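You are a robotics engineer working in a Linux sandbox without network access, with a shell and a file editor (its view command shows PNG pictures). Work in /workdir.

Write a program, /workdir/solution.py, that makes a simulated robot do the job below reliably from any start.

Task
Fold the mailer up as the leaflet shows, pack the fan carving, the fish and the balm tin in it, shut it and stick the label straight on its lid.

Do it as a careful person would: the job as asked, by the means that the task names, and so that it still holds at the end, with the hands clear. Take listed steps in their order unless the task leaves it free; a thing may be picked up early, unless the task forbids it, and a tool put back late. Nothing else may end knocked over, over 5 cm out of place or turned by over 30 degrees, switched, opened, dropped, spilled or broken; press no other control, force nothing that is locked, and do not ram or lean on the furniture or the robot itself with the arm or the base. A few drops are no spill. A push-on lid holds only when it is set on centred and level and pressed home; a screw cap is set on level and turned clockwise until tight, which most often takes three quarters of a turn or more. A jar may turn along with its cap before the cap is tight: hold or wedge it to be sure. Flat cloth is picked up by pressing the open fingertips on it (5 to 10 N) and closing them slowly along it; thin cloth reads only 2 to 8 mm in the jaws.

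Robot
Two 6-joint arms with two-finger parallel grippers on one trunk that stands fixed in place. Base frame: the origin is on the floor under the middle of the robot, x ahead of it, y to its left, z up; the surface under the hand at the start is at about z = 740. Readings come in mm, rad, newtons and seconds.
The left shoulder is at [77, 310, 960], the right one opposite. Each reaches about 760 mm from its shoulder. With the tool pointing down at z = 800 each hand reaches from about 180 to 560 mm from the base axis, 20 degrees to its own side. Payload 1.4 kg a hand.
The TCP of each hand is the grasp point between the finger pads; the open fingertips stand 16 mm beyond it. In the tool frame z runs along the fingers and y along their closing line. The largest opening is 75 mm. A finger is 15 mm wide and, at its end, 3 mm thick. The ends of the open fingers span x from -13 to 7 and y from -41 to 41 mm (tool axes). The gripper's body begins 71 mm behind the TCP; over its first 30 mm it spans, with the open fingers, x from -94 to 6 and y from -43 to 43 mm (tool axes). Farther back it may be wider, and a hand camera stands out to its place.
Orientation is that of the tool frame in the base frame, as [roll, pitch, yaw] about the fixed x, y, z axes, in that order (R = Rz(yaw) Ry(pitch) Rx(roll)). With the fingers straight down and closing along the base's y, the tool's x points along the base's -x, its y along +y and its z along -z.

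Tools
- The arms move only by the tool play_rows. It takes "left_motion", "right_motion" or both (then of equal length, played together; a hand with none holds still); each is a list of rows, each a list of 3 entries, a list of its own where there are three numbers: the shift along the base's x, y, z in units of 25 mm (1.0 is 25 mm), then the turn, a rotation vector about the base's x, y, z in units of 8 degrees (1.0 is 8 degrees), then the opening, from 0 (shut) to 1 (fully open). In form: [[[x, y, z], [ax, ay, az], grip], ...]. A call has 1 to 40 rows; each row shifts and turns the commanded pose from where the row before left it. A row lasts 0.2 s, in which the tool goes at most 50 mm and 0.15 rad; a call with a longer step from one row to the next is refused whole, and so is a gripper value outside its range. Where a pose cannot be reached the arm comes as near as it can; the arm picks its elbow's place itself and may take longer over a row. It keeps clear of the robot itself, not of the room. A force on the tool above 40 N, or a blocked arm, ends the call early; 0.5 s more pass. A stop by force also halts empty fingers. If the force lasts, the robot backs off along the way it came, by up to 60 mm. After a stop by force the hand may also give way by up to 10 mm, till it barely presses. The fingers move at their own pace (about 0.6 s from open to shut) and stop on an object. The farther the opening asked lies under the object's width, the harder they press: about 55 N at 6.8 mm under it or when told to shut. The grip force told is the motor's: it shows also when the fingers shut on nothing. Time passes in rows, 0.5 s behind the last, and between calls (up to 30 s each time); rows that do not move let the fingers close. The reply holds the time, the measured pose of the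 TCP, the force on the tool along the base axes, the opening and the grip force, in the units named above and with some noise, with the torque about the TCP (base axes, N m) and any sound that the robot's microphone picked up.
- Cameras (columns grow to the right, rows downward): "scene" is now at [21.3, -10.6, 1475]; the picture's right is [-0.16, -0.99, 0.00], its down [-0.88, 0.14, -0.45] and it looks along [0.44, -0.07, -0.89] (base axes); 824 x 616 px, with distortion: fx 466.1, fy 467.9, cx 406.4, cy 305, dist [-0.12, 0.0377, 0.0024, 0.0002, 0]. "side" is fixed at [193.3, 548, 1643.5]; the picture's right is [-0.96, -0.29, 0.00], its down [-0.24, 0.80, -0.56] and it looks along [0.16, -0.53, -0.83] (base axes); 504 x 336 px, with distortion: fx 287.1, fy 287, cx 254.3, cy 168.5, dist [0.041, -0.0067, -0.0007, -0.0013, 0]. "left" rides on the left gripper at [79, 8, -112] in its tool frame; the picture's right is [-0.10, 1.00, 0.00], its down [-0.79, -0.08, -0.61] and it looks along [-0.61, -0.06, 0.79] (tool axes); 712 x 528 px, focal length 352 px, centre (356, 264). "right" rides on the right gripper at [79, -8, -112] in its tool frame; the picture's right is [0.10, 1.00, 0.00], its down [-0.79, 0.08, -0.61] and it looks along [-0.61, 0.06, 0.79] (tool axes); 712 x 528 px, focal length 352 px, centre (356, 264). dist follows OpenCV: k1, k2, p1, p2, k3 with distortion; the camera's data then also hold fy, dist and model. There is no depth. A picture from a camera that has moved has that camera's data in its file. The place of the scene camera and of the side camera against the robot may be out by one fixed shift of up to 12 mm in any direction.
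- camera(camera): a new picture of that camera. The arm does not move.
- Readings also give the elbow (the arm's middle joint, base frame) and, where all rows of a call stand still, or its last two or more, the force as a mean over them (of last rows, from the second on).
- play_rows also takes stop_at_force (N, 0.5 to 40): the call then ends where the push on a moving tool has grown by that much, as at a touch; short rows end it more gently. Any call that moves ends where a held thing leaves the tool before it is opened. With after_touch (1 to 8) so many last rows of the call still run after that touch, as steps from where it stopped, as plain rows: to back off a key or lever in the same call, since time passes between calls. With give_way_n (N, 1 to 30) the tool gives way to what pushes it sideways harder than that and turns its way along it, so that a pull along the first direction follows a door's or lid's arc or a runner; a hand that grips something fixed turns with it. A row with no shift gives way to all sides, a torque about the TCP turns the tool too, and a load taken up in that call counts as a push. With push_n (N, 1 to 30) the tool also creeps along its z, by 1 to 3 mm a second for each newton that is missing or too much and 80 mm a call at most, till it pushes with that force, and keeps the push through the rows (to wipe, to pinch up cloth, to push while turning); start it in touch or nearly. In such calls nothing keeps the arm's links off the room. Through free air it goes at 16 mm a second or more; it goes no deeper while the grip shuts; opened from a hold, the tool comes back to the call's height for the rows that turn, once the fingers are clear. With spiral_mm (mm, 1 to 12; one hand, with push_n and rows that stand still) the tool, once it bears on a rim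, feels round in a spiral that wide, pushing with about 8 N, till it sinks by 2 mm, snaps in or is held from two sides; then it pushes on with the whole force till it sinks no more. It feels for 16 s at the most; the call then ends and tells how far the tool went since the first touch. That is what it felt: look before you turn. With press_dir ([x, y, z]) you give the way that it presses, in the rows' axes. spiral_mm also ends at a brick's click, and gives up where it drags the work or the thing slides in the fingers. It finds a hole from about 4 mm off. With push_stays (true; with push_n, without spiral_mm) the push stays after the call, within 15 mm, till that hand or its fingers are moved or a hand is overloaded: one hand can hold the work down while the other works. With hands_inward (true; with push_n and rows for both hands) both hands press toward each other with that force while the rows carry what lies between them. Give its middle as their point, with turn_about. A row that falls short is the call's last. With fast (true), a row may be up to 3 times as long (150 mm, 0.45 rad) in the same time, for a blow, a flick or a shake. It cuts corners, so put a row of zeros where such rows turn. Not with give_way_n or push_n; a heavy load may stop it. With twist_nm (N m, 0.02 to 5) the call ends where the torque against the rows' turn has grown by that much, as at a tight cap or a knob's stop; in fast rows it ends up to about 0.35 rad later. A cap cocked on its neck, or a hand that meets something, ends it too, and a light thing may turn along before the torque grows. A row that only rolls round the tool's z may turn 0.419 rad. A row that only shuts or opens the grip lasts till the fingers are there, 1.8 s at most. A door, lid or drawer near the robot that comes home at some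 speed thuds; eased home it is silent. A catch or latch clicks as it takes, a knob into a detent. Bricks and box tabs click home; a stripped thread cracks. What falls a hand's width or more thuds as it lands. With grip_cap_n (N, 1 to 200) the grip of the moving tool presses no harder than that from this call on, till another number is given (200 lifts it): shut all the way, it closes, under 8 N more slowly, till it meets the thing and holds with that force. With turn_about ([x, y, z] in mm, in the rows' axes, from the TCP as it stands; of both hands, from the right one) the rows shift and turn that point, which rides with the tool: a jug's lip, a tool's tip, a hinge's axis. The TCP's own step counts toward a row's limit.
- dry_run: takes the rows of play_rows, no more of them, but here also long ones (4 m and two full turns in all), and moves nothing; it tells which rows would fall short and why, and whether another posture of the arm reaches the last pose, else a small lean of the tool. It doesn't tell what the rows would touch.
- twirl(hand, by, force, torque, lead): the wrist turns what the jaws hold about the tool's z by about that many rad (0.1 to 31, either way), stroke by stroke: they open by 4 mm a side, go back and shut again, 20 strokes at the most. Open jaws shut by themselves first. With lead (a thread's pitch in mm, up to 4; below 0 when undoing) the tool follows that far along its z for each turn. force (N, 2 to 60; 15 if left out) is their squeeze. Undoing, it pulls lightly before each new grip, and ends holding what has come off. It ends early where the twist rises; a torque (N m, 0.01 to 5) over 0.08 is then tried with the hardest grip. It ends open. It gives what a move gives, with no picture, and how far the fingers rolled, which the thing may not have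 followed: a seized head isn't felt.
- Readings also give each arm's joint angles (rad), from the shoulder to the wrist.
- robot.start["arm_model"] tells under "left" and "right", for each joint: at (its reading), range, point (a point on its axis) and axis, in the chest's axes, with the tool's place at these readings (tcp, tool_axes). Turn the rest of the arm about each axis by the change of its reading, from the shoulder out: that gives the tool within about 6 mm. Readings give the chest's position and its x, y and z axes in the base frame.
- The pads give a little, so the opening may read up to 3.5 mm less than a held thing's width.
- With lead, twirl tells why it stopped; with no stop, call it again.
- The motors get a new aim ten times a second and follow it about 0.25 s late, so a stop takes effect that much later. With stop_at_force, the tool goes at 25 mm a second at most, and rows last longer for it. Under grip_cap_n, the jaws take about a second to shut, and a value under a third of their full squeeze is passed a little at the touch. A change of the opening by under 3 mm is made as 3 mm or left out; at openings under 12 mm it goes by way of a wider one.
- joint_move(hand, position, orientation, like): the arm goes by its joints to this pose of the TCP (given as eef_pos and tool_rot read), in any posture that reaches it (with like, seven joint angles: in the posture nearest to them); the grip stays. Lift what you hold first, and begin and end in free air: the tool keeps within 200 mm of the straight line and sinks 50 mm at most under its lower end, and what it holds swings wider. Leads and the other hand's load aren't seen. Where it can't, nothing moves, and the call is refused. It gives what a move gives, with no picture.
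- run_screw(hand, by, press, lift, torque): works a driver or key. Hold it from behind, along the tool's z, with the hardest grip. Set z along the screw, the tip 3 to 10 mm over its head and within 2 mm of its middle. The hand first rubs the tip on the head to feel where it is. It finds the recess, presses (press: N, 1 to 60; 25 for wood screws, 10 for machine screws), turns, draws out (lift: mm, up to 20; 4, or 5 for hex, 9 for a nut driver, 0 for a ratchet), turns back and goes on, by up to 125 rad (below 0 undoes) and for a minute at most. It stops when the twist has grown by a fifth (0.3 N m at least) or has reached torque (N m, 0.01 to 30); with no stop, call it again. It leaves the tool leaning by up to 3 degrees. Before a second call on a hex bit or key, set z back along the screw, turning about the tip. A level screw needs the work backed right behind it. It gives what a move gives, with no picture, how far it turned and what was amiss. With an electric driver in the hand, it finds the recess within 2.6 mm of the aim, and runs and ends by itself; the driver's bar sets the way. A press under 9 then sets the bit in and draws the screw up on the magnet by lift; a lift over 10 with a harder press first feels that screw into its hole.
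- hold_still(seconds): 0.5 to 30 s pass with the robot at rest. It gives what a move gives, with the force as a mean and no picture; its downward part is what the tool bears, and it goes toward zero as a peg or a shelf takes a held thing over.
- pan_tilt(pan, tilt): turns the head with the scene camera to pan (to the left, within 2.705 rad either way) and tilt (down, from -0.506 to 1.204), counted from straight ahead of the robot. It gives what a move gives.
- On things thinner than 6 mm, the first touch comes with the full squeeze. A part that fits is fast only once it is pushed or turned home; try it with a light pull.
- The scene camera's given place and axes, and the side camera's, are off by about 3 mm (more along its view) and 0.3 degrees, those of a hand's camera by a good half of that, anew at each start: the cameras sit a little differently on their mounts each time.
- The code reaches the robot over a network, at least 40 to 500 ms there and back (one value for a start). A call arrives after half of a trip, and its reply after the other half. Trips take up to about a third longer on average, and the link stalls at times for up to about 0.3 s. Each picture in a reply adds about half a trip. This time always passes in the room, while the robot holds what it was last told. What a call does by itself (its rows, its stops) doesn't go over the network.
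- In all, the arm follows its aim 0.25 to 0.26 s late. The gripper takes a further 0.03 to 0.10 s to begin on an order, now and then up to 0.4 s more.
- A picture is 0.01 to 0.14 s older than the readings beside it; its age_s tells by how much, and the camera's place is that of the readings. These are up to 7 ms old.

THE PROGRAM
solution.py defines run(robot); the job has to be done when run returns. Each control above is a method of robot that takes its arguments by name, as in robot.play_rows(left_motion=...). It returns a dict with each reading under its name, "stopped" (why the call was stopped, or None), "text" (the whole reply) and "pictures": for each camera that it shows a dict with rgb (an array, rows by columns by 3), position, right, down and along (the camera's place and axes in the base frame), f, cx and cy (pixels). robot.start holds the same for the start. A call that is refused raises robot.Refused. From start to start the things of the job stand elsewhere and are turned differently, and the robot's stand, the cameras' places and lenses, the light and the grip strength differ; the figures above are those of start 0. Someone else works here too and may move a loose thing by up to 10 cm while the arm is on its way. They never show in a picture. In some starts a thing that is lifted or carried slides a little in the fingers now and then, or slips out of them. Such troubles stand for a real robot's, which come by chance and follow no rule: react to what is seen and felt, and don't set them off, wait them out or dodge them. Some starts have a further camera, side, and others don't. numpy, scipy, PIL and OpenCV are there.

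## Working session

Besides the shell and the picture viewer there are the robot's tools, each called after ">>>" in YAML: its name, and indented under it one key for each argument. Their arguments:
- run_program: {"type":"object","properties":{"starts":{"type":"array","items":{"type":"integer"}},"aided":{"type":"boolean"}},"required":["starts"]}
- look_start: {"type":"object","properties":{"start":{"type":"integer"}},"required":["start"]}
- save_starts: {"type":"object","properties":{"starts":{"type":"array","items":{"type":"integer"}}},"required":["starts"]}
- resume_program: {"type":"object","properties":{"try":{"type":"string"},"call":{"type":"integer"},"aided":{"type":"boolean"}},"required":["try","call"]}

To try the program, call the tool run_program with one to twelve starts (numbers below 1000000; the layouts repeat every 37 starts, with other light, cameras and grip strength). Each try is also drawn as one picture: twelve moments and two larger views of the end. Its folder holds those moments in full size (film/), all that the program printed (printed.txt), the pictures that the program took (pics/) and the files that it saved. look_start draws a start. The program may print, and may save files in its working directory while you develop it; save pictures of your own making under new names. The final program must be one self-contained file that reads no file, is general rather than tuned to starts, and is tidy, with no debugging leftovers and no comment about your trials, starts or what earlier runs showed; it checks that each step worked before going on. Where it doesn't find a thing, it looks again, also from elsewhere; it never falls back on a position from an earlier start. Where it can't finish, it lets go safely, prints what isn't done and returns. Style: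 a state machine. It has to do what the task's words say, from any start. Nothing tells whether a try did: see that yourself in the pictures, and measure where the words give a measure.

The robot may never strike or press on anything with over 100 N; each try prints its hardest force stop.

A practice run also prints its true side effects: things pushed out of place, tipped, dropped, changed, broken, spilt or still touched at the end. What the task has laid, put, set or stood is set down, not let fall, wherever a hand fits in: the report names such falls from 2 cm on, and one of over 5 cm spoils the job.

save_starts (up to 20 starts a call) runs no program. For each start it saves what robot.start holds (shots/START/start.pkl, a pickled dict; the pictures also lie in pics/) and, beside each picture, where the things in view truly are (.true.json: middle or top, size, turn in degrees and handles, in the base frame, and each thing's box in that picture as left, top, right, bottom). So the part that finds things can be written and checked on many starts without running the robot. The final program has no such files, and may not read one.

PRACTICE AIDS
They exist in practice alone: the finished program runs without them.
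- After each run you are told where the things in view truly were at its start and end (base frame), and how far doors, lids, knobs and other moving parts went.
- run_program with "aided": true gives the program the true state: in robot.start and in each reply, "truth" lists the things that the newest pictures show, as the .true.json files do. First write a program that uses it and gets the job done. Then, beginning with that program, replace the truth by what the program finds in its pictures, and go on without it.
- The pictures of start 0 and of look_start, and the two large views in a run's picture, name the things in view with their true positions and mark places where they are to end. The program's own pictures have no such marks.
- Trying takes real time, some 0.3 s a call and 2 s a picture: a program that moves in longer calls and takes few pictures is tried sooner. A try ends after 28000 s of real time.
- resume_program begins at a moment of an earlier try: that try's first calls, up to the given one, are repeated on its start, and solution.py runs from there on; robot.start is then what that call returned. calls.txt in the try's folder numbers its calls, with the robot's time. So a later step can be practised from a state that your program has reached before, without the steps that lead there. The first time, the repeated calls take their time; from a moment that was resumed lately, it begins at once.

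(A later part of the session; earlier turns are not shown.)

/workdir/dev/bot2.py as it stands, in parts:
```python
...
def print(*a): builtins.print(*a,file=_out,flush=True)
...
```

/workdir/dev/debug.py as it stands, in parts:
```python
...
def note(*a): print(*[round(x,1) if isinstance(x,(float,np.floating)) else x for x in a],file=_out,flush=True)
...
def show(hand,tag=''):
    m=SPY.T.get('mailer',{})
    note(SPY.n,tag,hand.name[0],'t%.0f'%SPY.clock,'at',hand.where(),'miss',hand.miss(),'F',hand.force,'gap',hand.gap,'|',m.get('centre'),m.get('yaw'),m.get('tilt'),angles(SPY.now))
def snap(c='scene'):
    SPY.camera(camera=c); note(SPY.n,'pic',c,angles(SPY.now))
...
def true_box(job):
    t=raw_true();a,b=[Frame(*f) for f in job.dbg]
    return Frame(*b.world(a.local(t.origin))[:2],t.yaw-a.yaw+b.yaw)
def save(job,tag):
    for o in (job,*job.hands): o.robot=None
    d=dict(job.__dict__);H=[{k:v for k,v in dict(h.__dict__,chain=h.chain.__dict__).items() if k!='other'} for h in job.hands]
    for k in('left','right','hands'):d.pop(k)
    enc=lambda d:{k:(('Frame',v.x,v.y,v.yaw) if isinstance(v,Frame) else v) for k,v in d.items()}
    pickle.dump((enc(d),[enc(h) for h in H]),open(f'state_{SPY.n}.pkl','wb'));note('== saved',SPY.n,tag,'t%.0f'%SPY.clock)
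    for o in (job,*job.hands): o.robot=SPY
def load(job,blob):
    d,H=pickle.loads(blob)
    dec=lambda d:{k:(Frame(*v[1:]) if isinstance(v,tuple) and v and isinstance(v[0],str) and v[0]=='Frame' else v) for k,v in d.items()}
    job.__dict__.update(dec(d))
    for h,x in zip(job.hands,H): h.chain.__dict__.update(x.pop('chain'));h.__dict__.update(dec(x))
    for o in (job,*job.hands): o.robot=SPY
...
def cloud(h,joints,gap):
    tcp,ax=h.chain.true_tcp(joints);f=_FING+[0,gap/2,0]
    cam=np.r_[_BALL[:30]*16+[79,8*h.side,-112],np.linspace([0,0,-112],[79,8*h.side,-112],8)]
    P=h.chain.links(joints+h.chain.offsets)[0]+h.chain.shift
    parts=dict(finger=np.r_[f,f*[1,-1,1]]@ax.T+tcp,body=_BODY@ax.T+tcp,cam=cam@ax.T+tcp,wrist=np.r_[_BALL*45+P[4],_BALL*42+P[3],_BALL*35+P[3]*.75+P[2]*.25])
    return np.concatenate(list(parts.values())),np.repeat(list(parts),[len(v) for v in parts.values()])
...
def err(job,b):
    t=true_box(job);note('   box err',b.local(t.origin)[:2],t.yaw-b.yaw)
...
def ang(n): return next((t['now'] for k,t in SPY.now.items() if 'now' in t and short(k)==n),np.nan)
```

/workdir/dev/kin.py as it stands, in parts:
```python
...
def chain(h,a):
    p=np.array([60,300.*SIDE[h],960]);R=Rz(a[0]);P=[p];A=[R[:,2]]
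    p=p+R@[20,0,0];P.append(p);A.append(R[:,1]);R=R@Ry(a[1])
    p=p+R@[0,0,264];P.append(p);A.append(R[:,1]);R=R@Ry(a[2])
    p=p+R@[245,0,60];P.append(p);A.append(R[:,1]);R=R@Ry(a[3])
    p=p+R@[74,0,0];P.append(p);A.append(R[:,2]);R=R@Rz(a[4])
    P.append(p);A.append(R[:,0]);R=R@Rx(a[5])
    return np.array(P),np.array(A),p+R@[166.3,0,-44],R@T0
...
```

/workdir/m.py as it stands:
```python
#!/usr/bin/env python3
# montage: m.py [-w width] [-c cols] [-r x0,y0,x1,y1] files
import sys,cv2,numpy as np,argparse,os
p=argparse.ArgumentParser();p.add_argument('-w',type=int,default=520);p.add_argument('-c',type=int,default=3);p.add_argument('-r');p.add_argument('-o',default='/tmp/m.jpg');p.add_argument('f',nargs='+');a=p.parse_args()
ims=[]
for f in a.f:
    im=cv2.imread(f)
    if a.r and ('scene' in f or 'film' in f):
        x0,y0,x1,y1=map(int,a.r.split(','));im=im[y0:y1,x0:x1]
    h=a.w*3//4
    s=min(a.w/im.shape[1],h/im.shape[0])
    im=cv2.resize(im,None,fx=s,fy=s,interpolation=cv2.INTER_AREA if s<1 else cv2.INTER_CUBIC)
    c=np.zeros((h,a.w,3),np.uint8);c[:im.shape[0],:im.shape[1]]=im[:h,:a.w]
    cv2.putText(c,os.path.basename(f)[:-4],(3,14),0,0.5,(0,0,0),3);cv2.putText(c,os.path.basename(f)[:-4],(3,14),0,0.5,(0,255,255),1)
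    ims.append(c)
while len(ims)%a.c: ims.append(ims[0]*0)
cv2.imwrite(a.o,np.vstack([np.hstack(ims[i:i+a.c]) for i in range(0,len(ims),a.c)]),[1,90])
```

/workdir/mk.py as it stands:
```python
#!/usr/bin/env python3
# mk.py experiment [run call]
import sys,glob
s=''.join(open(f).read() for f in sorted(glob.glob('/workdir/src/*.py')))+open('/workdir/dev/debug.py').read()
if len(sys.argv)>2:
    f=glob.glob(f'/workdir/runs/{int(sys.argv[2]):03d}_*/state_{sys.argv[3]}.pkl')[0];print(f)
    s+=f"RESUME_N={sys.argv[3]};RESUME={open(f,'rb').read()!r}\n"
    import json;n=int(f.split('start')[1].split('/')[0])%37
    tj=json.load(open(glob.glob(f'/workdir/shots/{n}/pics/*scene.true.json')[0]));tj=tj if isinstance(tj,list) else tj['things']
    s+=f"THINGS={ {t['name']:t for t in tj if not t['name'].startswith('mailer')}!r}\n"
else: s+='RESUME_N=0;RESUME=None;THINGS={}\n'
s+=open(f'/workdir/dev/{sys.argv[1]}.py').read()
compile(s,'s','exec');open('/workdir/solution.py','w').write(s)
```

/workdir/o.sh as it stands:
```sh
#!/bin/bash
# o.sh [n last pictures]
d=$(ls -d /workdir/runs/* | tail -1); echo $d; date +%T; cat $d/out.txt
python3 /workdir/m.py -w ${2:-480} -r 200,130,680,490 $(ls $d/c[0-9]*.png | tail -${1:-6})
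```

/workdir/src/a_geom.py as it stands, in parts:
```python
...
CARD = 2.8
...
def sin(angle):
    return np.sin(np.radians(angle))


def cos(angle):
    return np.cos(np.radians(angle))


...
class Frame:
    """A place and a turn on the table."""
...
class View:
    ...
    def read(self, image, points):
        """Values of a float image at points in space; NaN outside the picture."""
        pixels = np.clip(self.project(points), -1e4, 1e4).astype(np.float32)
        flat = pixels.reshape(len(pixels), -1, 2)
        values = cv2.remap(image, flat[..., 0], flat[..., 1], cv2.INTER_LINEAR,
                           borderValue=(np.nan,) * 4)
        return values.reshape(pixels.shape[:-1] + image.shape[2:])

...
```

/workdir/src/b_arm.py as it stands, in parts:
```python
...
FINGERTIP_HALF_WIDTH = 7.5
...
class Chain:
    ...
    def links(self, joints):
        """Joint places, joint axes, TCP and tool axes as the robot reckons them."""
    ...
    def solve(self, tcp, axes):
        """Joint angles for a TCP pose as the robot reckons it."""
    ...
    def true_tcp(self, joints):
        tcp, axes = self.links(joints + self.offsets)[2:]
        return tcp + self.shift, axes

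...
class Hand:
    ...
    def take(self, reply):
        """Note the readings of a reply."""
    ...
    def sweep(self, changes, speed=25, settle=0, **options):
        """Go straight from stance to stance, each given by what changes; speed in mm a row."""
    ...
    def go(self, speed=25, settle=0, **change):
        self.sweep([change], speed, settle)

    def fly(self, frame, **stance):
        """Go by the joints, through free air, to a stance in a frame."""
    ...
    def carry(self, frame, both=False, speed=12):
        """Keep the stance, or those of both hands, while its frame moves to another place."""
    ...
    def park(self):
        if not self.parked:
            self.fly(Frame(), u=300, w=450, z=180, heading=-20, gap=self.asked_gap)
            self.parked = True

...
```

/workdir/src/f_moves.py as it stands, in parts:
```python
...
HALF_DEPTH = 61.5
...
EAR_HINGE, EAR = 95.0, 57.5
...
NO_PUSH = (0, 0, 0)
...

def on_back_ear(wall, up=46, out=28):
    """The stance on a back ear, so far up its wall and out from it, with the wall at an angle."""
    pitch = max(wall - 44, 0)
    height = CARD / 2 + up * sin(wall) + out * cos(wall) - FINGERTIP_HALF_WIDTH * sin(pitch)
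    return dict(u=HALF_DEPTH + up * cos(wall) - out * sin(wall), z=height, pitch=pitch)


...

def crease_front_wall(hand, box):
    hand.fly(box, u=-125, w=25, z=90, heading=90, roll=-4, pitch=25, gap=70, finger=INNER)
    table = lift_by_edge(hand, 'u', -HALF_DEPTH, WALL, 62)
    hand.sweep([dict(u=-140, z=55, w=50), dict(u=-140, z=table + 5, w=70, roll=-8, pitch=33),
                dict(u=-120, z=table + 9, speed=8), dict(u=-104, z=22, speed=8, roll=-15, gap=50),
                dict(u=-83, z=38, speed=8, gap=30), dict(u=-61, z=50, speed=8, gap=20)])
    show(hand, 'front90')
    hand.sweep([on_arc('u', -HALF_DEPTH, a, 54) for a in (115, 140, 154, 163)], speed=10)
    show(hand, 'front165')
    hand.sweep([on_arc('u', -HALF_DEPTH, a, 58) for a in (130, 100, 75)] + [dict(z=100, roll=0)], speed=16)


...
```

View /tmp/m.jpg

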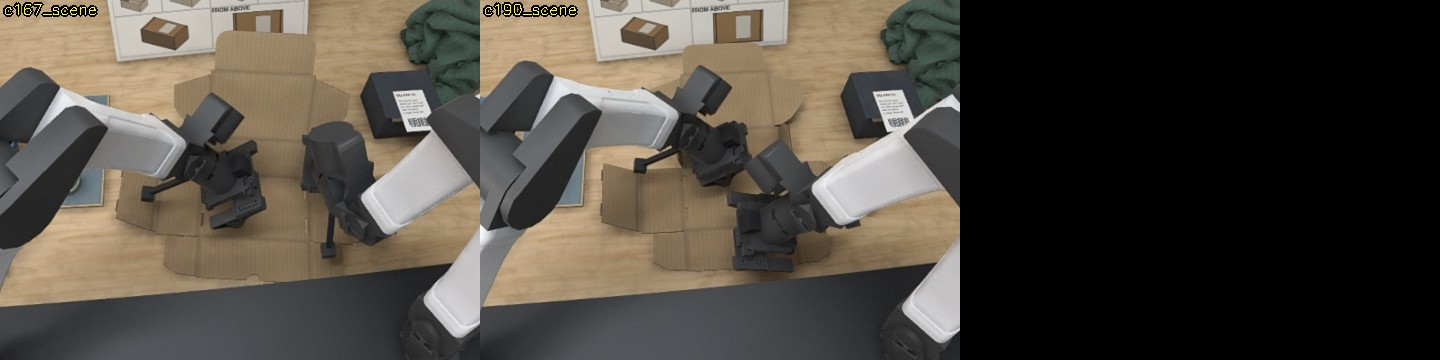

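```bash
cd /workdir && cat dev/replay.py; python3 - <<'E'
import pickle,numpy as np,cv2
from scipy.spatial.transform import Rotation
np.set_printoptions(precision=1,suppress=True,linewidth=200)
for r in ('025','026','027'):
    L=pickle.load(open(f'runs/{r}_start28/log.pkl','rb'))
    for n,k,rep in L:
        if k=='play_rows' and (n<160 or r=='027'):
            a=Rotation.from_euler('xyz',rep['right_tool_rot']).as_matrix()
            print(r,n,'Rpitch %.0f'%np.degrees(np.arctan2(a[0,2],-a[2,2])),np.array(rep['right_wrist_force']),np.array(rep['right_moment'])*100,np.array(rep['left_wrist_force']),rep['right_finger_force'])
im=cv2.imread('runs/027_start28/c190_scene.png')
cv2.imwrite('/tmp/a.png',cv2.resize(im[170:440,300:640],None,fx=3,fy=3,interpolation=cv2.INTER_CUBIC))
E
```

```text
import pickle,json,glob
np.set_printoptions(precision=1,suppress=True,linewidth=200)
def load_pic(f):
    d=json.load(open(f[:-4]+'.json'));d=d.get('camera',d) if isinstance(d.get('camera'),dict) else d;d['rgb']=cv2.imread(f)[:,:,::-1].copy();return d
class Replay:
    def __init__(s,run):
        s.d='/workdir/runs/'+run;s.log=pickle.load(open(s.d+'/log.pkl','rb'));s.i=0;s.pics=[f for f in sorted(glob.glob(s.d+'/pics/*.png')) if '/000_' not in f]
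        s.start=pickle.load(open(f"/workdir/shots/{int(run.split('start')[1])%37}/start.pkl",'rb'))
    def __getattr__(s,k):
        def g(**kw):
            n,kk,rep=s.log[s.i];s.i+=1;assert k==kk,(n,k,kk)
            if k=='camera': rep=dict(rep,pictures={kw['camera']:load_pic(s.pics.pop(0))})
            return rep
        return g
025 146 Rpitch 5 [-4.5  0.1  0.4] [-4. -1. -7.] [ 6.6 -3.4 -0.5] 0.1
025 148 Rpitch -9 [-6.1 -1.2  0.3] [ 8. -4.  8.] [ 5.3 -2.6  0.3] 0.0
025 150 Rpitch -9 [ 0.3 -0.9  1.7] [2. 5. 1.] [ 5.1 -2.3 -0.8] 0.2
025 152 Rpitch -9 [-5.1 -1.9  1.7] [ 7. -3.  2.] [ 4.2 -1.9 -0.9] 51.4
025 154 Rpitch 52 [-4.8 -1.8 11.7] [-2. 68. -3.] [ 3.8 -2.2 -1.3] 50.8
025 157 Rpitch 19 [-2.3 -0.2  0.9] [-3. -5. -9.] [ 3.3 -1.6  0. ] 51.0
025 159 Rpitch 17 [-4.6 -1.2  1.2] [ 5. -9. -2.] [ 2.3 -2.2 -0.2] 51.4
026 146 Rpitch 5 [-4.4  0.1  0.4] [-5. -1. -7.] [ 6.2 -3.3 -0.3] 0.1
026 148 Rpitch -4 [-5.6 -1.5  0.3] [ 8. -3.  8.] [ 5.5 -2.6 -1. ] 0.0
026 150 Rpitch -4 [-1.2 -1.3  0.9] [0. 4. 2.] [ 5.1 -2.4 -0.8] 0.2
026 152 Rpitch -4 [-4.4 -1.5  1.1] [3. 7. 3.] [ 4.4 -2.1 -0.9] 51.4
026 154 Rpitch 41 [-1.  -1.5  3. ] [-2. 36.  4.] [ 5.7 -3.   0.1] 50.7
026 156 Rpitch 43 [-0.7 -1.   3.5] [ 1. 39.  3.] [-0.2 -0.3  1.7] 50.8
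026 158 Rpitch 43 [-1.  -0.7  3.6] [-1. 35.  7.] [-3.6  5.6 -0.1] 50.7
027 146 Rpitch 6 [-2.9  2.1 -0.1] [ 8. -7. -4.] [-4.1  3.4  0.1] 0.0
027 148 Rpitch 5 [ 0.1 -0.5 -0.1] [ 4. -1. -3.] [ 3.8 -5.  -0.8] 0.1
027 150 Rpitch 5 [ 0.3 -0.7 -0.4] [ 6. -3. -4.] [-4.4  6.9 28.2] 0.1
027 152 Rpitch 1 [-4.9 -0.6  0.1] [4. 6. 6.] [-4.7  6.7 26.6] 0.0
027 154 Rpitch 1 [-5.1 -2.   1.6] [-1.  4.  3.] [-5.2  7.4 27.3] 0.2
027 156 Rpitch 1 [-6.1 -1.7  1.1] [  4. -21.  14.] [-5.6  7.5 27.9] 50.6
027 158 Rpitch 21 [11.  -5.6 -8.5] [  3. -28. -25.] [-4.9  7.6 27.4] 51.1
027 160 Rpitch 21 [ 9.1 -4.3 -7.7] [  0. -24. -27.] [-9.   9.5 18.7] 51.0
027 162 Rpitch 20 [-0.5 -6.  -3.9] [-12. -20. -12.] [-11.7   4.7  15.9] 50.7
027 164 Rpitch 20 [ 1.5 -6.4 -7.1] [-10. -23. -16.] [-9.1  4.  27.8] 50.8
027 166 Rpitch 55 [-4.8 -3.5 14.6] [ 31.  39. -39.] [-7.7  1.1 21.3] 50.9
027 169 Rpitch 7 [-1.6 -2.4 -7.2] [-11. -62. -14.] [-8.7  3.9 23.3] 50.9
027 171 Rpitch 1 [ 2.9  1.1 -1.3] [-5. -5. -5.] [-5.8  0.8 15.8] 0.1
027 173 Rpitch 1 [ 1.4  0.6 -1.3] [-2. -7.  5.] [-6.1  0.5 17. ] 0.1
027 175 Rpitch 1 [ 2.7  0.3 -0.3] [ 3. -5. -1.] [-4.3 -0.2 16.5] 0.0
027 177 Rpitch 1 [-0.6 -1.6 -1.7] [-2. -7. -2.] [ 0.5  0.1 -2.4] 0.1
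027 179 Rpitch 1 [ 0.4 -0.5 -1.3] [-3. -3. -2.] [1.1 0.4 1.2] 0.0
027 181 Rpitch 1 [-0.3 -0.4 -2. ] [ 2. -4. -7.] [-4.8  7.6 28.5] 0.0
027 183 Rpitch 5 [2.7 1.6 0.5] [-6.  4. -5.] [-3.1  6.5 26.5] 0.1
027 185 Rpitch 4 [ 0.4 -1.4  2.7] [-3.  3.  3.] [-3.7  6.7 28.2] 0.1
027 187 Rpitch 4 [ 1.4 -6.8 31.4] [-15. 117.  36.] [-2.5  6.7 28.2] 0.0
027 189 Rpitch 5 [-1.1 -0.3  2.1] [-3.  3.  4.] [-2.7  4.2  6.8] 0.4
```

View /tmp/a.png

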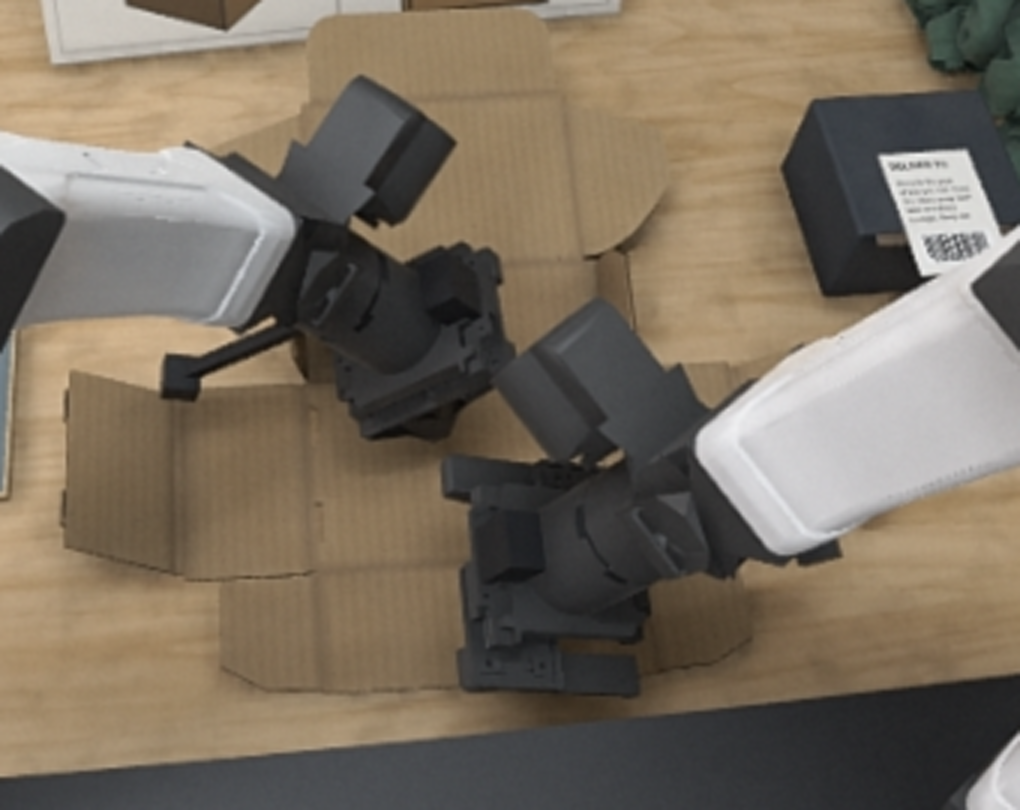

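View /workdir/runs/027_start28/film.png

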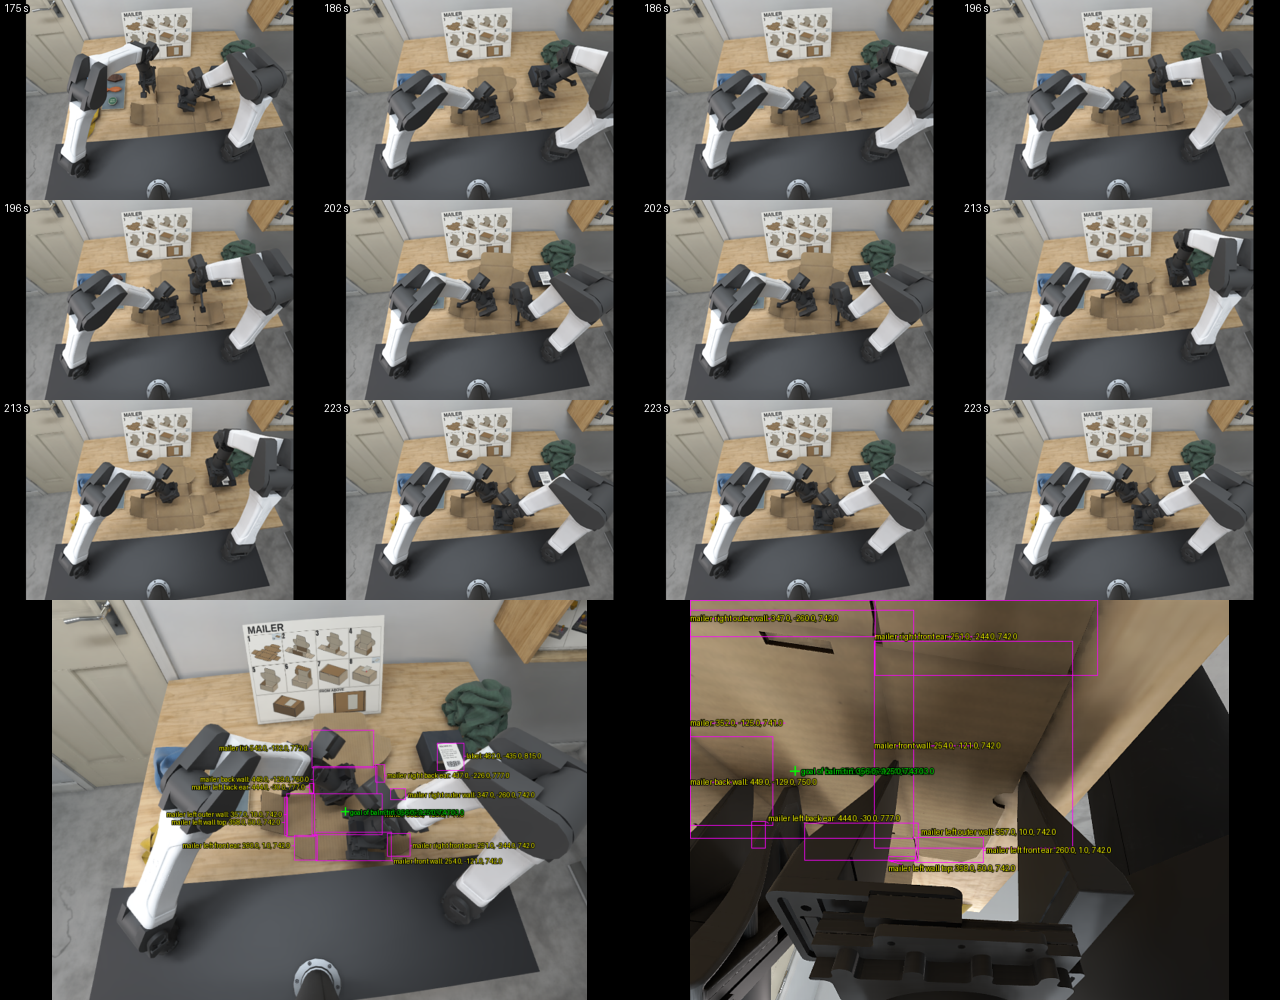

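```bash
cd /workdir && python3 - <<'E'
s=open('dev/debug.py').read()
s=s.replace("wrist=np.r_[_BALL*45+P[4],","block=np.r_[_BALL*36+P[4]+S[4]*58,_BALL*30+P[4]*.6+P[3]*.4+S[4]*40],wrist=np.r_[_BALL*40+P[4],")
s=s.replace("P=h.chain.links(joints+h.chain.offsets)[0]+h.chain.shift","P,S=h.chain.links(joints+h.chain.offsets)[:2];P=P+h.chain.shift")
s=s.replace("'F',hand.force,","'F',hand.force,'p%.0f'%np.degrees(np.arctan2(*(hand.chain.true_tcp(hand.joints)[1][[0,2],2]*[1,-1]))),")
open('dev/debug.py','w').write(s)
s=open('src/f_moves.py').read()
a=s.index('def on_back_ear');b=s.index('def crease_front_wall')
s=s[:a]+'''def on_back_ear(wall, pitch, up=46, out=28):
    """The stance on a back ear, so far up its wall and out from it, with the wall at an angle."""
    height = CARD / 2 + up * sin(wall) + out * cos(wall) - FINGERTIP_HALF_WIDTH * abs(sin(pitch))
    return dict(u=HALF_DEPTH + up * cos(wall) - out * sin(wall), z=height, pitch=pitch)


def grip_back_ear(hand, box, wall, pitch):
    hand.fly(box, w=EAR_HINGE + 3, gap=40, **on_back_ear(wall, pitch, up=60, out=90))
    hand.sweep([dict(speed=16, **on_back_ear(wall, pitch)), dict(w=EAR_HINGE)])
    hand.go(gap=0)
    show(hand, 'ear gripped')


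def turn_back_wall(hand, start, end):
    """Turn the back wall by its gripped ear."""
    lean = hand.stance['pitch'] - start
    hand.sweep([on_back_ear(a, a + lean) for a in np.linspace(start, end, int(abs(end - start) / 7) + 2)])
    show(hand, 'wall turned')


def leave_back_ear(hand, wall):
    hand.go(gap=35, push=NO_PUSH)
    hand.go(**on_back_ear(wall, max(wall - 40, 0), up=70, out=75))


'''+s[b:]
open('src/f_moves.py','w').write(s)
E
cat > dev/x6.py <<'E'
def experiment(job):
    L,R=job.hands;b=true_box(job)
    L.go(w=200,z=130)
    grip_back_ear(R,b,0,0)
    for a in (0,15): turn_back_wall(R,a,a+15)
    g=Frame(335,b.y+8,0);R.carry(g);show(R,'moved');err(job,g)
    for a in (30,40): turn_back_wall(R,a,a+10)
    err(job,g);B=ang('B')
    grip_back_ear(L,true_box(job),B,max(B-45,0));leave_back_ear(R,50);R.go(w=200,z=150,pitch=10)
    g=Frame(365,b.y+15,0);L.carry(g);show(L,'moved');err(job,g)
    for a,c in ((B,65),(65,80),(80,95)):turn_back_wall(L,a,c)
    snap();turn_back_wall(L,95,45)
    leave_back_ear(L,45);err(job,g);show(L,'free');snap()
    save(job,'moved')
E
./mk.py x6 24 144
```

```text
/workdir/runs/024_start28/state_144.pkl
```

>>> resume_program:
  try: "024_start28"
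  call: 144
  aided: true

```text
start 28: the program ran to its end; ended at 214 s after 46 calls; force stops 0; side effects: none; picture: runs/028_start28/film.png
truly, at the start (base frame, mm): mailer middle [341.0, -122.0, 741.0], turned -86.0 degrees; fan carving middle [563.0, 209.0, 757.0], turned -92.0 degrees; mailer inside top [345.0, -122.0, 743.0], turned -86.0 degrees; fish middle [483.0, 213.0, 757.0], turned -92.0 degrees; balm tin middle [403.0, 215.0, 757.0], turned -92.0 degrees; label middle [462.0, -435.0, 815.0], turned -90.0 degrees; mailer front wall middle [243.0, -130.0, 741.0], turned to 0.0 degrees (shut 90.0, open 0.0); mailer back wall middle [439.0, -115.0, 741.0], turned to -0.0 degrees (shut 90.0, open 0.0); mailer right outer wall middle [351.0, -257.0, 741.0], turned to 0.0 degrees (shut 90.0, open 0.0); mailer left outer wall middle [331.0, 12.0, 741.0], turned to 0.0 degrees (shut 90.0, open 0.0); yellow duster middle [308.0, 366.0, 758.0], its own corners [[218.0, 404.0, 741.0], [199.0, 359.0, 741.0], [398.0, 365.0, 741.0], [348.0, 435.0, 743.0]], 31% lying open; mailer right front ear middle [253.0, -252.0, 741.0], turned to -0.0 degrees (shut 90.0, open 0.0); mailer left front ear middle [235.0, -7.0, 741.0], turned to -0.0 degrees (shut 90.0, open 0.0); mailer right back ear middle [446.0, -238.0, 741.0], turned to 0.0 degrees (shut 90.0, open 0.0); mailer left back ear middle [428.0, 7.0, 741.0], turned to 0.0 degrees (shut 90.0, open 0.0); mailer right wall top middle [354.0, -297.0, 741.0], turned to 0.0 degrees (shut 90.0, open 0.0)
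truly, at the end (base frame, mm): mailer middle [358.0, -112.0, 741.0], turned -88.0 degrees; fan carving middle [563.0, 209.0, 757.0], turned -92.0 degrees; mailer inside top [362.0, -112.0, 743.0], turned -88.0 degrees; fish middle [483.0, 213.0, 757.0], turned -92.0 degrees; balm tin middle [403.0, 215.0, 757.0], turned -92.0 degrees; label middle [462.0, -435.0, 815.0], turned -90.0 degrees; mailer left back ear middle [428.0, -12.0, 785.0], turned to 83.2 degrees (shut 90.0, open 0.0); mailer left lid wing middle [522.0, 7.0, 823.0], turned to 0.1 degrees (shut 90.0, open 0.0); mailer left outer wall middle [355.0, 23.0, 742.0], turned to 0.2 degrees (shut 90.0, open 0.0); mailer back wall middle [449.0, -110.0, 764.0], turned to 37.8 degrees (shut 90.0, open 0.0); mailer right inner wall middle [364.0, -318.0, 765.0], turned to 34.8 degrees (shut 90.0, open 0.0); mailer left wall top middle [354.0, 63.0, 742.0], turned to 6.0 degrees (shut 90.0, open 0.0); mailer lid middle [525.0, -108.0, 823.0], turned to -0.2 degrees (shut 90.0, open 0.0); mailer left inner wall middle [353.0, 95.0, 764.0], turned to 31.4 degrees (shut 90.0, open 0.0); mailer right wall top middle [363.0, -287.0, 742.0], turned to 3.6 degrees (shut 90.0, open 0.0); mailer right back ear middle [433.0, -207.0, 785.0], turned to 85.3 degrees (shut 90.0, open 0.0)
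truly, parts that move: mailer front wall turns from 90 (shut) to 0 (open) degrees: 0 at the start, 0 to 0 on the way, 0 at the end; mailer back wall turns from 90 (shut) to 0 (open) degrees: -0 at the start, -0 to 92.2 on the way, 37.8 at the end; mailer right outer wall turns from 90 (shut) to 0 (open) degrees: 0 at the start, 0 to 0.1 on the way, 0.1 at the end; mailer left outer wall turns from 90 (shut) to 0 (open) degrees: 0 at the start, 0 to 0.4 on the way, 0.2 at the end; mailer right front ear turns from 90 (shut) to 0 (open) degrees: -0 at the start, -0 to -0 on the way, 0 at the end; mailer left front ear turns from 90 (shut) to 0 (open) degrees: -0 at the start, -0 to -0 on the way, 0 at the end; mailer right back ear turns from 90 (shut) to 0 (open) degrees: 0 at the start, 0 to 91.5 on the way, 85.3 at the end; mailer left back ear turns from 90 (shut) to 0 (open) degrees: 0 at the start, 0 to 90.3 on the way, 83.2 at the end
```

```bash
cd /workdir && ./o.sh 3
```

```text
/workdir/runs/028_start28
10:34:04
152 ear gripped r t185 at [107.3  95.1  29.1] miss [-0.2  0.1 -0.3] F [ 4.1 -1.3  2.2] p-0 gap 2.2 | [306.0, -124.0, 742.0] -93.0 0 Rbe=91 Rt=4 Li=32 Lbe=83 Ri=35 Lt=6
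154 wall turned r t187 at [85.7 95.8 37.1] miss [-13.    0.8  -1.4] F [ 3.2 -0.6  1.6] p12 gap 2.2 | [290.0, -123.0, 741.0] -93.0 0 Rbe=90 B=12 Rt=4 Lbe=83 Ri=35 Li=32
156 wall turned r t188 at [76.8 95.8 43.3] miss [-10.6   0.8  -1.6] F [ 1.7 -0.1  9.2] p27 gap 2.2 | [290.0, -123.0, 741.0] -93.0 0 Rbe=90 B=26 Rt=4 Lbe=83 Ri=35 Li=32
158 moved r t189 at [79.1 96.  42.9] miss [-8.3  1.  -2. ] F [-5.8 -1.9  9.2] p28 gap 2.2 | [310.0, -119.0, 741.0] -89.0 0 Rbe=91 B=25 Rt=4 Lbe=83 Ri=35 Li=32
   box err [-15.9  -2. ] 1.0
160 wall turned r t191 at [72.6 96.9 46.4] miss [-6.2  1.9 -1.2] F [-2.5 -0.3 10.2] p38 gap 2.2 | [310.0, -119.0, 741.0] -89.0 0 Rbe=91 B=34 Rt=4 Lbe=83 Ri=35 Li=32
162 wall turned r t192 at [68.2 97.1 48.2] miss [-1.4  2.1 -0.7] F [-3.7  0.2 12. ] p49 gap 2.2 | [310.0, -119.0, 741.0] -89.0 0 Rbe=92 B=40 Rt=4 Lbe=83 Ri=35 Li=32
   box err [-15.9  -2. ] 1.0
168 ear gripped l t197 at [78.7 95.6 52.4] miss [-0.5  0.6  0.1] F [-6.3  6.5  0.3] p0 gap 2.2 | [311.0, -118.0, 741.0] -89.0 0 Rbe=91 Lbe=90 B=40 Rt=4 Lt=6
  NEAR 176 left card 8 step 3/4 finger left wing
176 moved l t203 at [74.3 97.7 53.5] miss [-4.9  2.7  1.3] F [ 2.9 -2.4  0.8] p1 gap 2.2 | [351.0, -110.0, 742.0] -89.0 0 Lbe=89 B=40 Lt=6 Li=32 Ri=35 Rt=4 Rbe=85
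   box err [-4.9 -0.3] 0.9
178 wall turned l t205 at [42.4 98.8 52.5] miss [-13.2   3.8   0.8] F [ 0.1 -1.3 10.3] p22 gap 2.2 | [336.0, -106.0, 741.0] -90.0 0 Lbe=90 B=61 Lt=6 Li=32 Ri=35
180 wall turned l t207 at [37.  97.2 47.4] miss [-5.   2.2  0.7] F [ 0.3 -2.6  2.5] p39 gap 2.2 | [348.0, -109.0, 742.0] -90.0 0 Lbe=89 Lt=6 B=79 Li=32 Ri=35
182 wall turned l t208 at [28.3 96.3 39.9] miss [-1.3  1.3  1.3] F [-2.5  1.5 10.6] p55 gap 2.2 | [351.0, -110.0, 742.0] -90.0 0 Lbe=90 Lt=6 B=92 Li=31 Ri=35
183 pic scene Lbe=90 Lt=6 B=92 Li=31 Ri=35
  NEAR 185 left card 8 step 4/9 finger left wing
185 wall turned l t211 at [85.8 89.8 53.4] miss [11.6 -5.2  0.4] F [-5.1  4.3  0.6] p8 gap 2.2 | [371.0, -119.0, 742.0] -87.0 0 Lbe=88 B=44 Lt=6 Li=31 Ri=35 Rt=4 Rbe=85
   box err [ 2.7 -2.2] 1.5
189 free l t213 at [ 59.3  92.6 103.8] miss [ 1.4 -2.4  0.5] F [-0.1  0.1 -1.6] p5 gap 35.1 | [358.0, -112.0, 741.0] -88.0 0 Lbe=83 B=38 Ri=35 Lt=6 Li=31 Rt=4 Rbe=85
190 pic scene Lbe=83 B=38 Ri=35 Lt=6 Li=31 Rt=4 Rbe=85
== saved 190 moved t213
```

```bash
cd /workdir && cat > dev/x7.py <<'E'
def jl(H):
    note('    lag',(H.joints-H.wanted).round(2).tolist(),'cmd',(H.chain.solve(*H.command)-H.wanted).round(2).tolist(),'rd',(np.degrees(H.reply[H.name+'_joint angles'])).round(1).tolist(),H.joints, H.reply[H.name+'_moment'])
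def experiment(job):
    L,R=job.hands;b=true_box(job)
    L.go(w=200,z=130)
    R.fly(b,w=95,gap=40,**on_back_ear(0,0,46,100));show(R);jl(R)
    R.go(pitch=15,u=98);show(R);jl(R)
    grip_back_ear(R,b,0,0);jl(R)
    turn_back_wall(R,0,15);jl(R)
    R.take(SPY.hold_still(seconds=2));show(R);jl(R)
    turn_back_wall(R,15,30);jl(R)
    R.take(SPY.hold_still(seconds=2));show(R);jl(R)
    R.go(z=R.stance['z']+15);show(R);jl(R)
    R.go(pitch=50,z=R.stance['z']+5);show(R);jl(R)
    R.take(SPY.hold_still(seconds=4));show(R);jl(R)
E
./mk.py x7 24 144
```

```text
/workdir/runs/024_start28/state_144.pkl
```

>>> resume_program:
  try: "024_start28"
  call: 144
  aided: true

```text
start 28: the program ran to its end; ended at 204 s after 23 calls; force stops 0; side effects: parcel right back ear is still touched; picture: runs/029_start28/film.png
truly, at the start (base frame, mm): mailer middle [341.0, -122.0, 741.0], turned -86.0 degrees; fan carving middle [563.0, 209.0, 757.0], turned -92.0 degrees; mailer inside top [345.0, -122.0, 743.0], turned -86.0 degrees; fish middle [483.0, 213.0, 757.0], turned -92.0 degrees; balm tin middle [403.0, 215.0, 757.0], turned -92.0 degrees; label middle [462.0, -435.0, 815.0], turned -90.0 degrees; mailer front wall middle [243.0, -130.0, 741.0], turned to 0.0 degrees (shut 90.0, open 0.0); mailer back wall middle [439.0, -115.0, 741.0], turned to -0.0 degrees (shut 90.0, open 0.0); mailer right outer wall middle [351.0, -257.0, 741.0], turned to 0.0 degrees (shut 90.0, open 0.0); mailer left outer wall middle [331.0, 12.0, 741.0], turned to 0.0 degrees (shut 90.0, open 0.0); yellow duster middle [308.0, 366.0, 758.0], its own corners [[218.0, 404.0, 741.0], [199.0, 359.0, 741.0], [398.0, 365.0, 741.0], [348.0, 435.0, 743.0]], 31%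 lying open; mailer right front ear middle [253.0, -252.0, 741.0], turned to -0.0 degrees (shut 90.0, open 0.0); mailer left front ear middle [235.0, -7.0, 741.0], turned to -0.0 degrees (shut 90.0, open 0.0); mailer right back ear middle [446.0, -238.0, 741.0], turned to 0.0 degrees (shut 90.0, open 0.0); mailer left back ear middle [428.0, 7.0, 741.0], turned to 0.0 degrees (shut 90.0, open 0.0); mailer right wall top middle [354.0, -297.0, 741.0], turned to 0.0 degrees (shut 90.0, open 0.0)
truly, at the end (base frame, mm): mailer middle [313.0, -126.0, 747.0], turned -92.0 degrees; fan carving middle [563.0, 209.0, 757.0], turned -92.0 degrees; mailer inside top [317.0, -126.0, 749.0], turned -92.0 degrees; fish middle [483.0, 213.0, 757.0], turned -92.0 degrees; balm tin middle [403.0, 215.0, 757.0], turned -92.0 degrees; label middle [462.0, -435.0, 815.0], turned -90.0 degrees; mailer right back ear middle [375.0, -222.0, 797.0], turned to 91.0 degrees (shut 90.0, open 0.0); mailer right outer wall middle [309.0, -261.0, 747.0], turned to -0.0 degrees (shut 90.0, open 0.0); mailer right lid wing middle [460.0, -244.0, 851.0], turned to 0.1 degrees (shut 90.0, open 0.0); mailer back wall middle [399.0, -128.0, 779.0], turned to 42.7 degrees (shut 90.0, open 0.0); mailer left lid wing middle [467.0, -16.0, 851.0], turned to 0.1 degrees (shut 90.0, open 0.0); mailer right wall top middle [308.0, -300.0, 747.0], turned to 3.6 degrees (shut 90.0, open 0.0); mailer left back ear middle [380.0, -29.0, 797.0], turned to 82.8 degrees (shut 90.0, open 0.0); mailer right inner wall middle [305.0, -332.0, 770.0], turned to 34.9 degrees (shut 90.0, open 0.0); mailer lid middle [464.0, -130.0, 850.0], turned to -0.1 degrees (shut 90.0, open 0.0); mailer left inner wall middle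 [317.0, 81.0, 770.0], turned to 31.4 degrees (shut 90.0, open 0.0)
truly, parts that move: mailer front wall turns from 90 (shut) to 0 (open) degrees: 0 at the start, 0 to 0 on the way, 0 at the end; mailer back wall turns from 90 (shut) to 0 (open) degrees: -0 at the start, -0.1 to 42.9 on the way, 42.7 at the end; mailer right outer wall turns from 90 (shut) to 0 (open) degrees: 0 at the start, -0.1 to 0.1 on the way, -0 at the end; mailer left outer wall turns from 90 (shut) to 0 (open) degrees: 0 at the start, 0 to 0.1 on the way, 0.1 at the end; mailer right front ear turns from 90 (shut) to 0 (open) degrees: -0 at the start, -0 to -0 on the way, 0 at the end; mailer left front ear turns from 90 (shut) to 0 (open) degrees: -0 at the start, -0 to -0 on the way, -0 at the end; mailer right back ear turns from 90 (shut) to 0 (open) degrees: 0 at the start, 0 to 91 on the way, 91 at the end; mailer left back ear turns from 90 (shut) to 0 (open) degrees: 0 at the start, 0 to 83 on the way, 82.8 at the end
```

```bash
cd /workdir && ./o.sh 3
```

```text
/workdir/runs/029_start28
10:36:05
148  r t182 at [108.   94.2 102. ] miss [ 0.5 -0.8  0.6] F [-4.6 -1.3  1.1] p-0 gap 40.0 | [305.0, -125.0, 741.0] -93.0 0 Rbe=85 Li=32 Lbe=83 Lt=6 Rt=4
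    lag [0.23, 0.3, -0.59, 0.48, -0.2, -0.07] cmd [0.12, 0.3, -0.3, 0.55, -0.6, 0.65] rd [10.4, 31.3, 0.0, 92.7, 54.9, 89.0, 17.0] [10.4 31.3  2.8 54.9  1.  17. ] [0.05, -0.04, 0.04]
150  r t184 at [ 92.3  95.3 101. ] miss [-5.7  0.3 -0.4] F [ 4.  -0.3 -0.6] p13 gap 40.0 | [305.0, -125.0, 741.0] -93.0 0 Rbe=85 Li=32 Lbe=83 Rt=4 Lt=6 Ri=35
    lag [0.26, 0.36, -0.48, 1.77, -0.14, 0.32] cmd [0.12, -0.3, 0.3, -0.55, -0.6, 0.65] rd [12.7, 15.9, 0.0, 114.1, 35.9, 92.8, 19.2] [12.8 15.9 24.1 35.9 -2.9 19.2] [0.01, 0.04, 0.02]
156 ear gripped r t189 at [106.1  93.6  29.8] miss [-1.4 -1.4  0.4] F [-5.3 -1.3  1.3] p-0 gap 2.2 | [306.0, -122.0, 742.0] -93.0 0 Rbe=90 Rt=4 Li=32 Lbe=83 Ri=35 Lt=6
    lag [0.08, 0.05, -0.13, 0.39, 0.38, 0.07] cmd [0.12, 0.3, -0.3, 0.21, 0.6, 0.65] rd [10.3, 38.4, 0.0, 99.5, 41.3, 88.4, 17.2] [10.3 38.3  9.6 41.2  1.6 17.2] [-0.01, -0.03, 0.09]
158 wall turned r t190 at [85.7 95.8 37.5] miss [-13.    0.8  -0.9] F [3.4 1.1 1. ] p12 gap 2.2 | [291.0, -123.0, 741.0] -93.0 0 Rbe=90 B=12 Rt=4 Lbe=83 Ri=35 Li=32 Lt=6
    lag [0.08, 0.25, -0.31, 3.13, 0.67, 0.15] cmd [0.12, -0.3, 0.3, -0.55, -0.6, 0.65] rd [12.5, 23.7, 0.0, 120.3, 23.4, 92.1, 19.1] [12.5 23.7 30.3 23.4 -2.1 19. ] [0.04, 0.43, -0.02]
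159  r t193 at [85.9 95.6 37.8] miss [-12.8   0.6  -0.6] F [ 2.9 -0.1  0.8] p12 gap 2.2 | [291.0, -123.0, 741.0] -93.0 0 Rbe=90 B=12 Rt=4 Lbe=83 Ri=35 Li=32
    lag [0.15, -0.05, 0.09, 2.64, 0.56, 0.24] cmd [0.12, -0.3, 0.3, -0.55, -0.6, 0.65] rd [12.6, 23.4, 0.0, 120.7, 22.9, 92.2, 19.1] [12.6 23.4 30.7 22.9 -2.2 19.1] [0.0, 0.46, 0.06]
161 wall turned r t194 at [76.1 95.4 44. ] miss [-11.3   0.4  -0.9] F [-0.3 -0.5  9.7] p27 gap 2.2 | [291.0, -123.0, 741.0] -93.0 0 Rbe=90 B=27 Rt=4 Lbe=83 Ri=35 Li=32
    lag [0.3, -0.28, -0.68, 3.94, 0.37, 0.55] cmd [0.12, -0.3, 0.3, -0.55, -0.6, 0.65] rd [16.1, 11.3, 0.0, 139.0, 2.8, 97.7, 20.9] [16.1 11.3 49.   2.8 -7.7 20.9] [0.02, 0.8, 0.01]
162  r t197 at [76.6 95.4 44. ] miss [-10.7   0.4  -0.9] F [-0.9 -0.9  9.6] p27 gap 2.2 | [291.0, -123.0, 741.0] -93.0 0 Rbe=90 B=26 Rt=4 Lbe=83 Ri=35 Li=32
    lag [0.35, -0.32, -0.51, 3.55, 0.22, 0.6] cmd [0.12, -0.3, 0.3, -0.55, -0.6, 0.65] rd [16.1, 11.3, 0.0, 139.2, 2.4, 97.8, 20.9] [16.2 11.2 49.2  2.4 -7.9 20.9] [-0.01, 0.68, 0.07]
164  r t198 at [82.5 94.2 58.6] miss [-4.8 -0.8 -1.3] F [-0.9  0.3 -3.2] p29 gap 2.2 | [298.0, -122.0, 750.0] -93.0 5 Rbe=90 B=23 Rt=4 Lbe=83 Ri=35 Li=32
    lag [0.26, -0.06, 0.04, 1.02, 0.15, 0.53] cmd [0.12, -0.3, -0.3, 0.55, -0.6, 0.65] rd [16.0, 8.6, 0.0, 138.5, 4.1, 97.9, 20.8] [16.1  8.7 48.4  4.  -8.  20.9] [0.05, 0.19, 0.07]
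166  r t199 at [74.3 95.8 55.4] miss [-13.    0.8  -9.5] F [ 0.6 -0.1  1.4] p46 gap 2.2 | [303.0, -125.0, 744.0] -92.0 2 Rbe=91 B=43 Rt=4 Ri=35 Lbe=83 Li=32
    lag [0.18, -0.14, -0.06, 3.87, 1.06, 0.25] cmd [0.12, -0.3, 0.3, -0.55, -0.6, -0.65] rd [20.9, 3.2, 0.0, 158.1, -26.4, 105.8, 20.0] [ 20.9   3.2  68.1 -26.4 -15.7  19.9] [0.08, 0.52, 0.08]
167  r t204 at [82.  95.1 61.9] miss [-5.4  0.1 -3. ] F [ 2.2  0.6 -0.9] p49 gap 2.2 | [313.0, -126.0, 747.0] -92.0 5 Rbe=91 B=43 Rt=4 Lbe=83 Ri=35 Li=31
    lag [0.45, -0.24, 0.07, 1.51, -0.14, -0.04] cmd [0.12, -0.3, 0.3, -0.55, -0.6, -0.65] rd [21.1, 3.2, 0.0, 158.3, -28.9, 106.8, 19.5] [ 21.1   3.1  68.3 -28.8 -16.9  19.6] [0.04, 0.32, 0.04]ls: cannot access '/workdir/runs/029_start28/c[0-9]*.png': No such file or directory
usage: m.py [-h] [-w W] [-c C] [-r R] [-o O] f [f ...]
m.py: error: the following arguments are required: f
```

```bash
cd /workdir && cat > dev/x7.py <<'E'
def experiment(job):
    L,R=job.hands;rng=np.random.default_rng(int(R.tcp[0]*10));D=[]
    job.park()
    H=R if rng.random()<0.5 else L
    f=Frame(350,H.side*150,0)
    H.fly(f,u=0,w=0,z=150,gap=30)
    for i in range(70):
        s=H.stance;ch={}
        if i%6==0: ch=dict(heading=rng.choice([0,0,85,40]),pitch=rng.uniform(0,40),roll=rng.uniform(-10,25),u=0,w=0,z=150)
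        else:
            for k,(a,b,m) in dict(u=(-40,90,50),w=(-100,100,50),z=(100,200,40),pitch=(-5,45,20),roll=(-15,30,15)).items():
                if rng.random()<0.45: ch[k]=np.clip(s[k]+rng.uniform(-m,m),a,b)
        j0=H.wanted;m0=H.joints;sp=rng.choice([8,25]);t0=SPY.clock
        try: H.go(speed=sp,**ch)
        except Failed: continue
        r=dict(j0=j0,m0=m0,j=H.wanted,cmd=H.chain.solve(*H.command),sp=sp,t=[t0,SPY.clock],m=[H.joints],F=[np.r_[H.force,H.reply[H.name+'_moment']]],side=H.side)
        if i%2:
            for s in (0.5,1,3): H.take(SPY.hold_still(seconds=s));r['m'].append(H.joints);r['t'].append(SPY.clock);r['F'].append(np.r_[H.force,H.reply[H.name+'_moment']])
        D.append(r)
    pickle.dump(D,open('lag.pkl','wb'))
E
./mk.py x7
```

```text
(no output)
```

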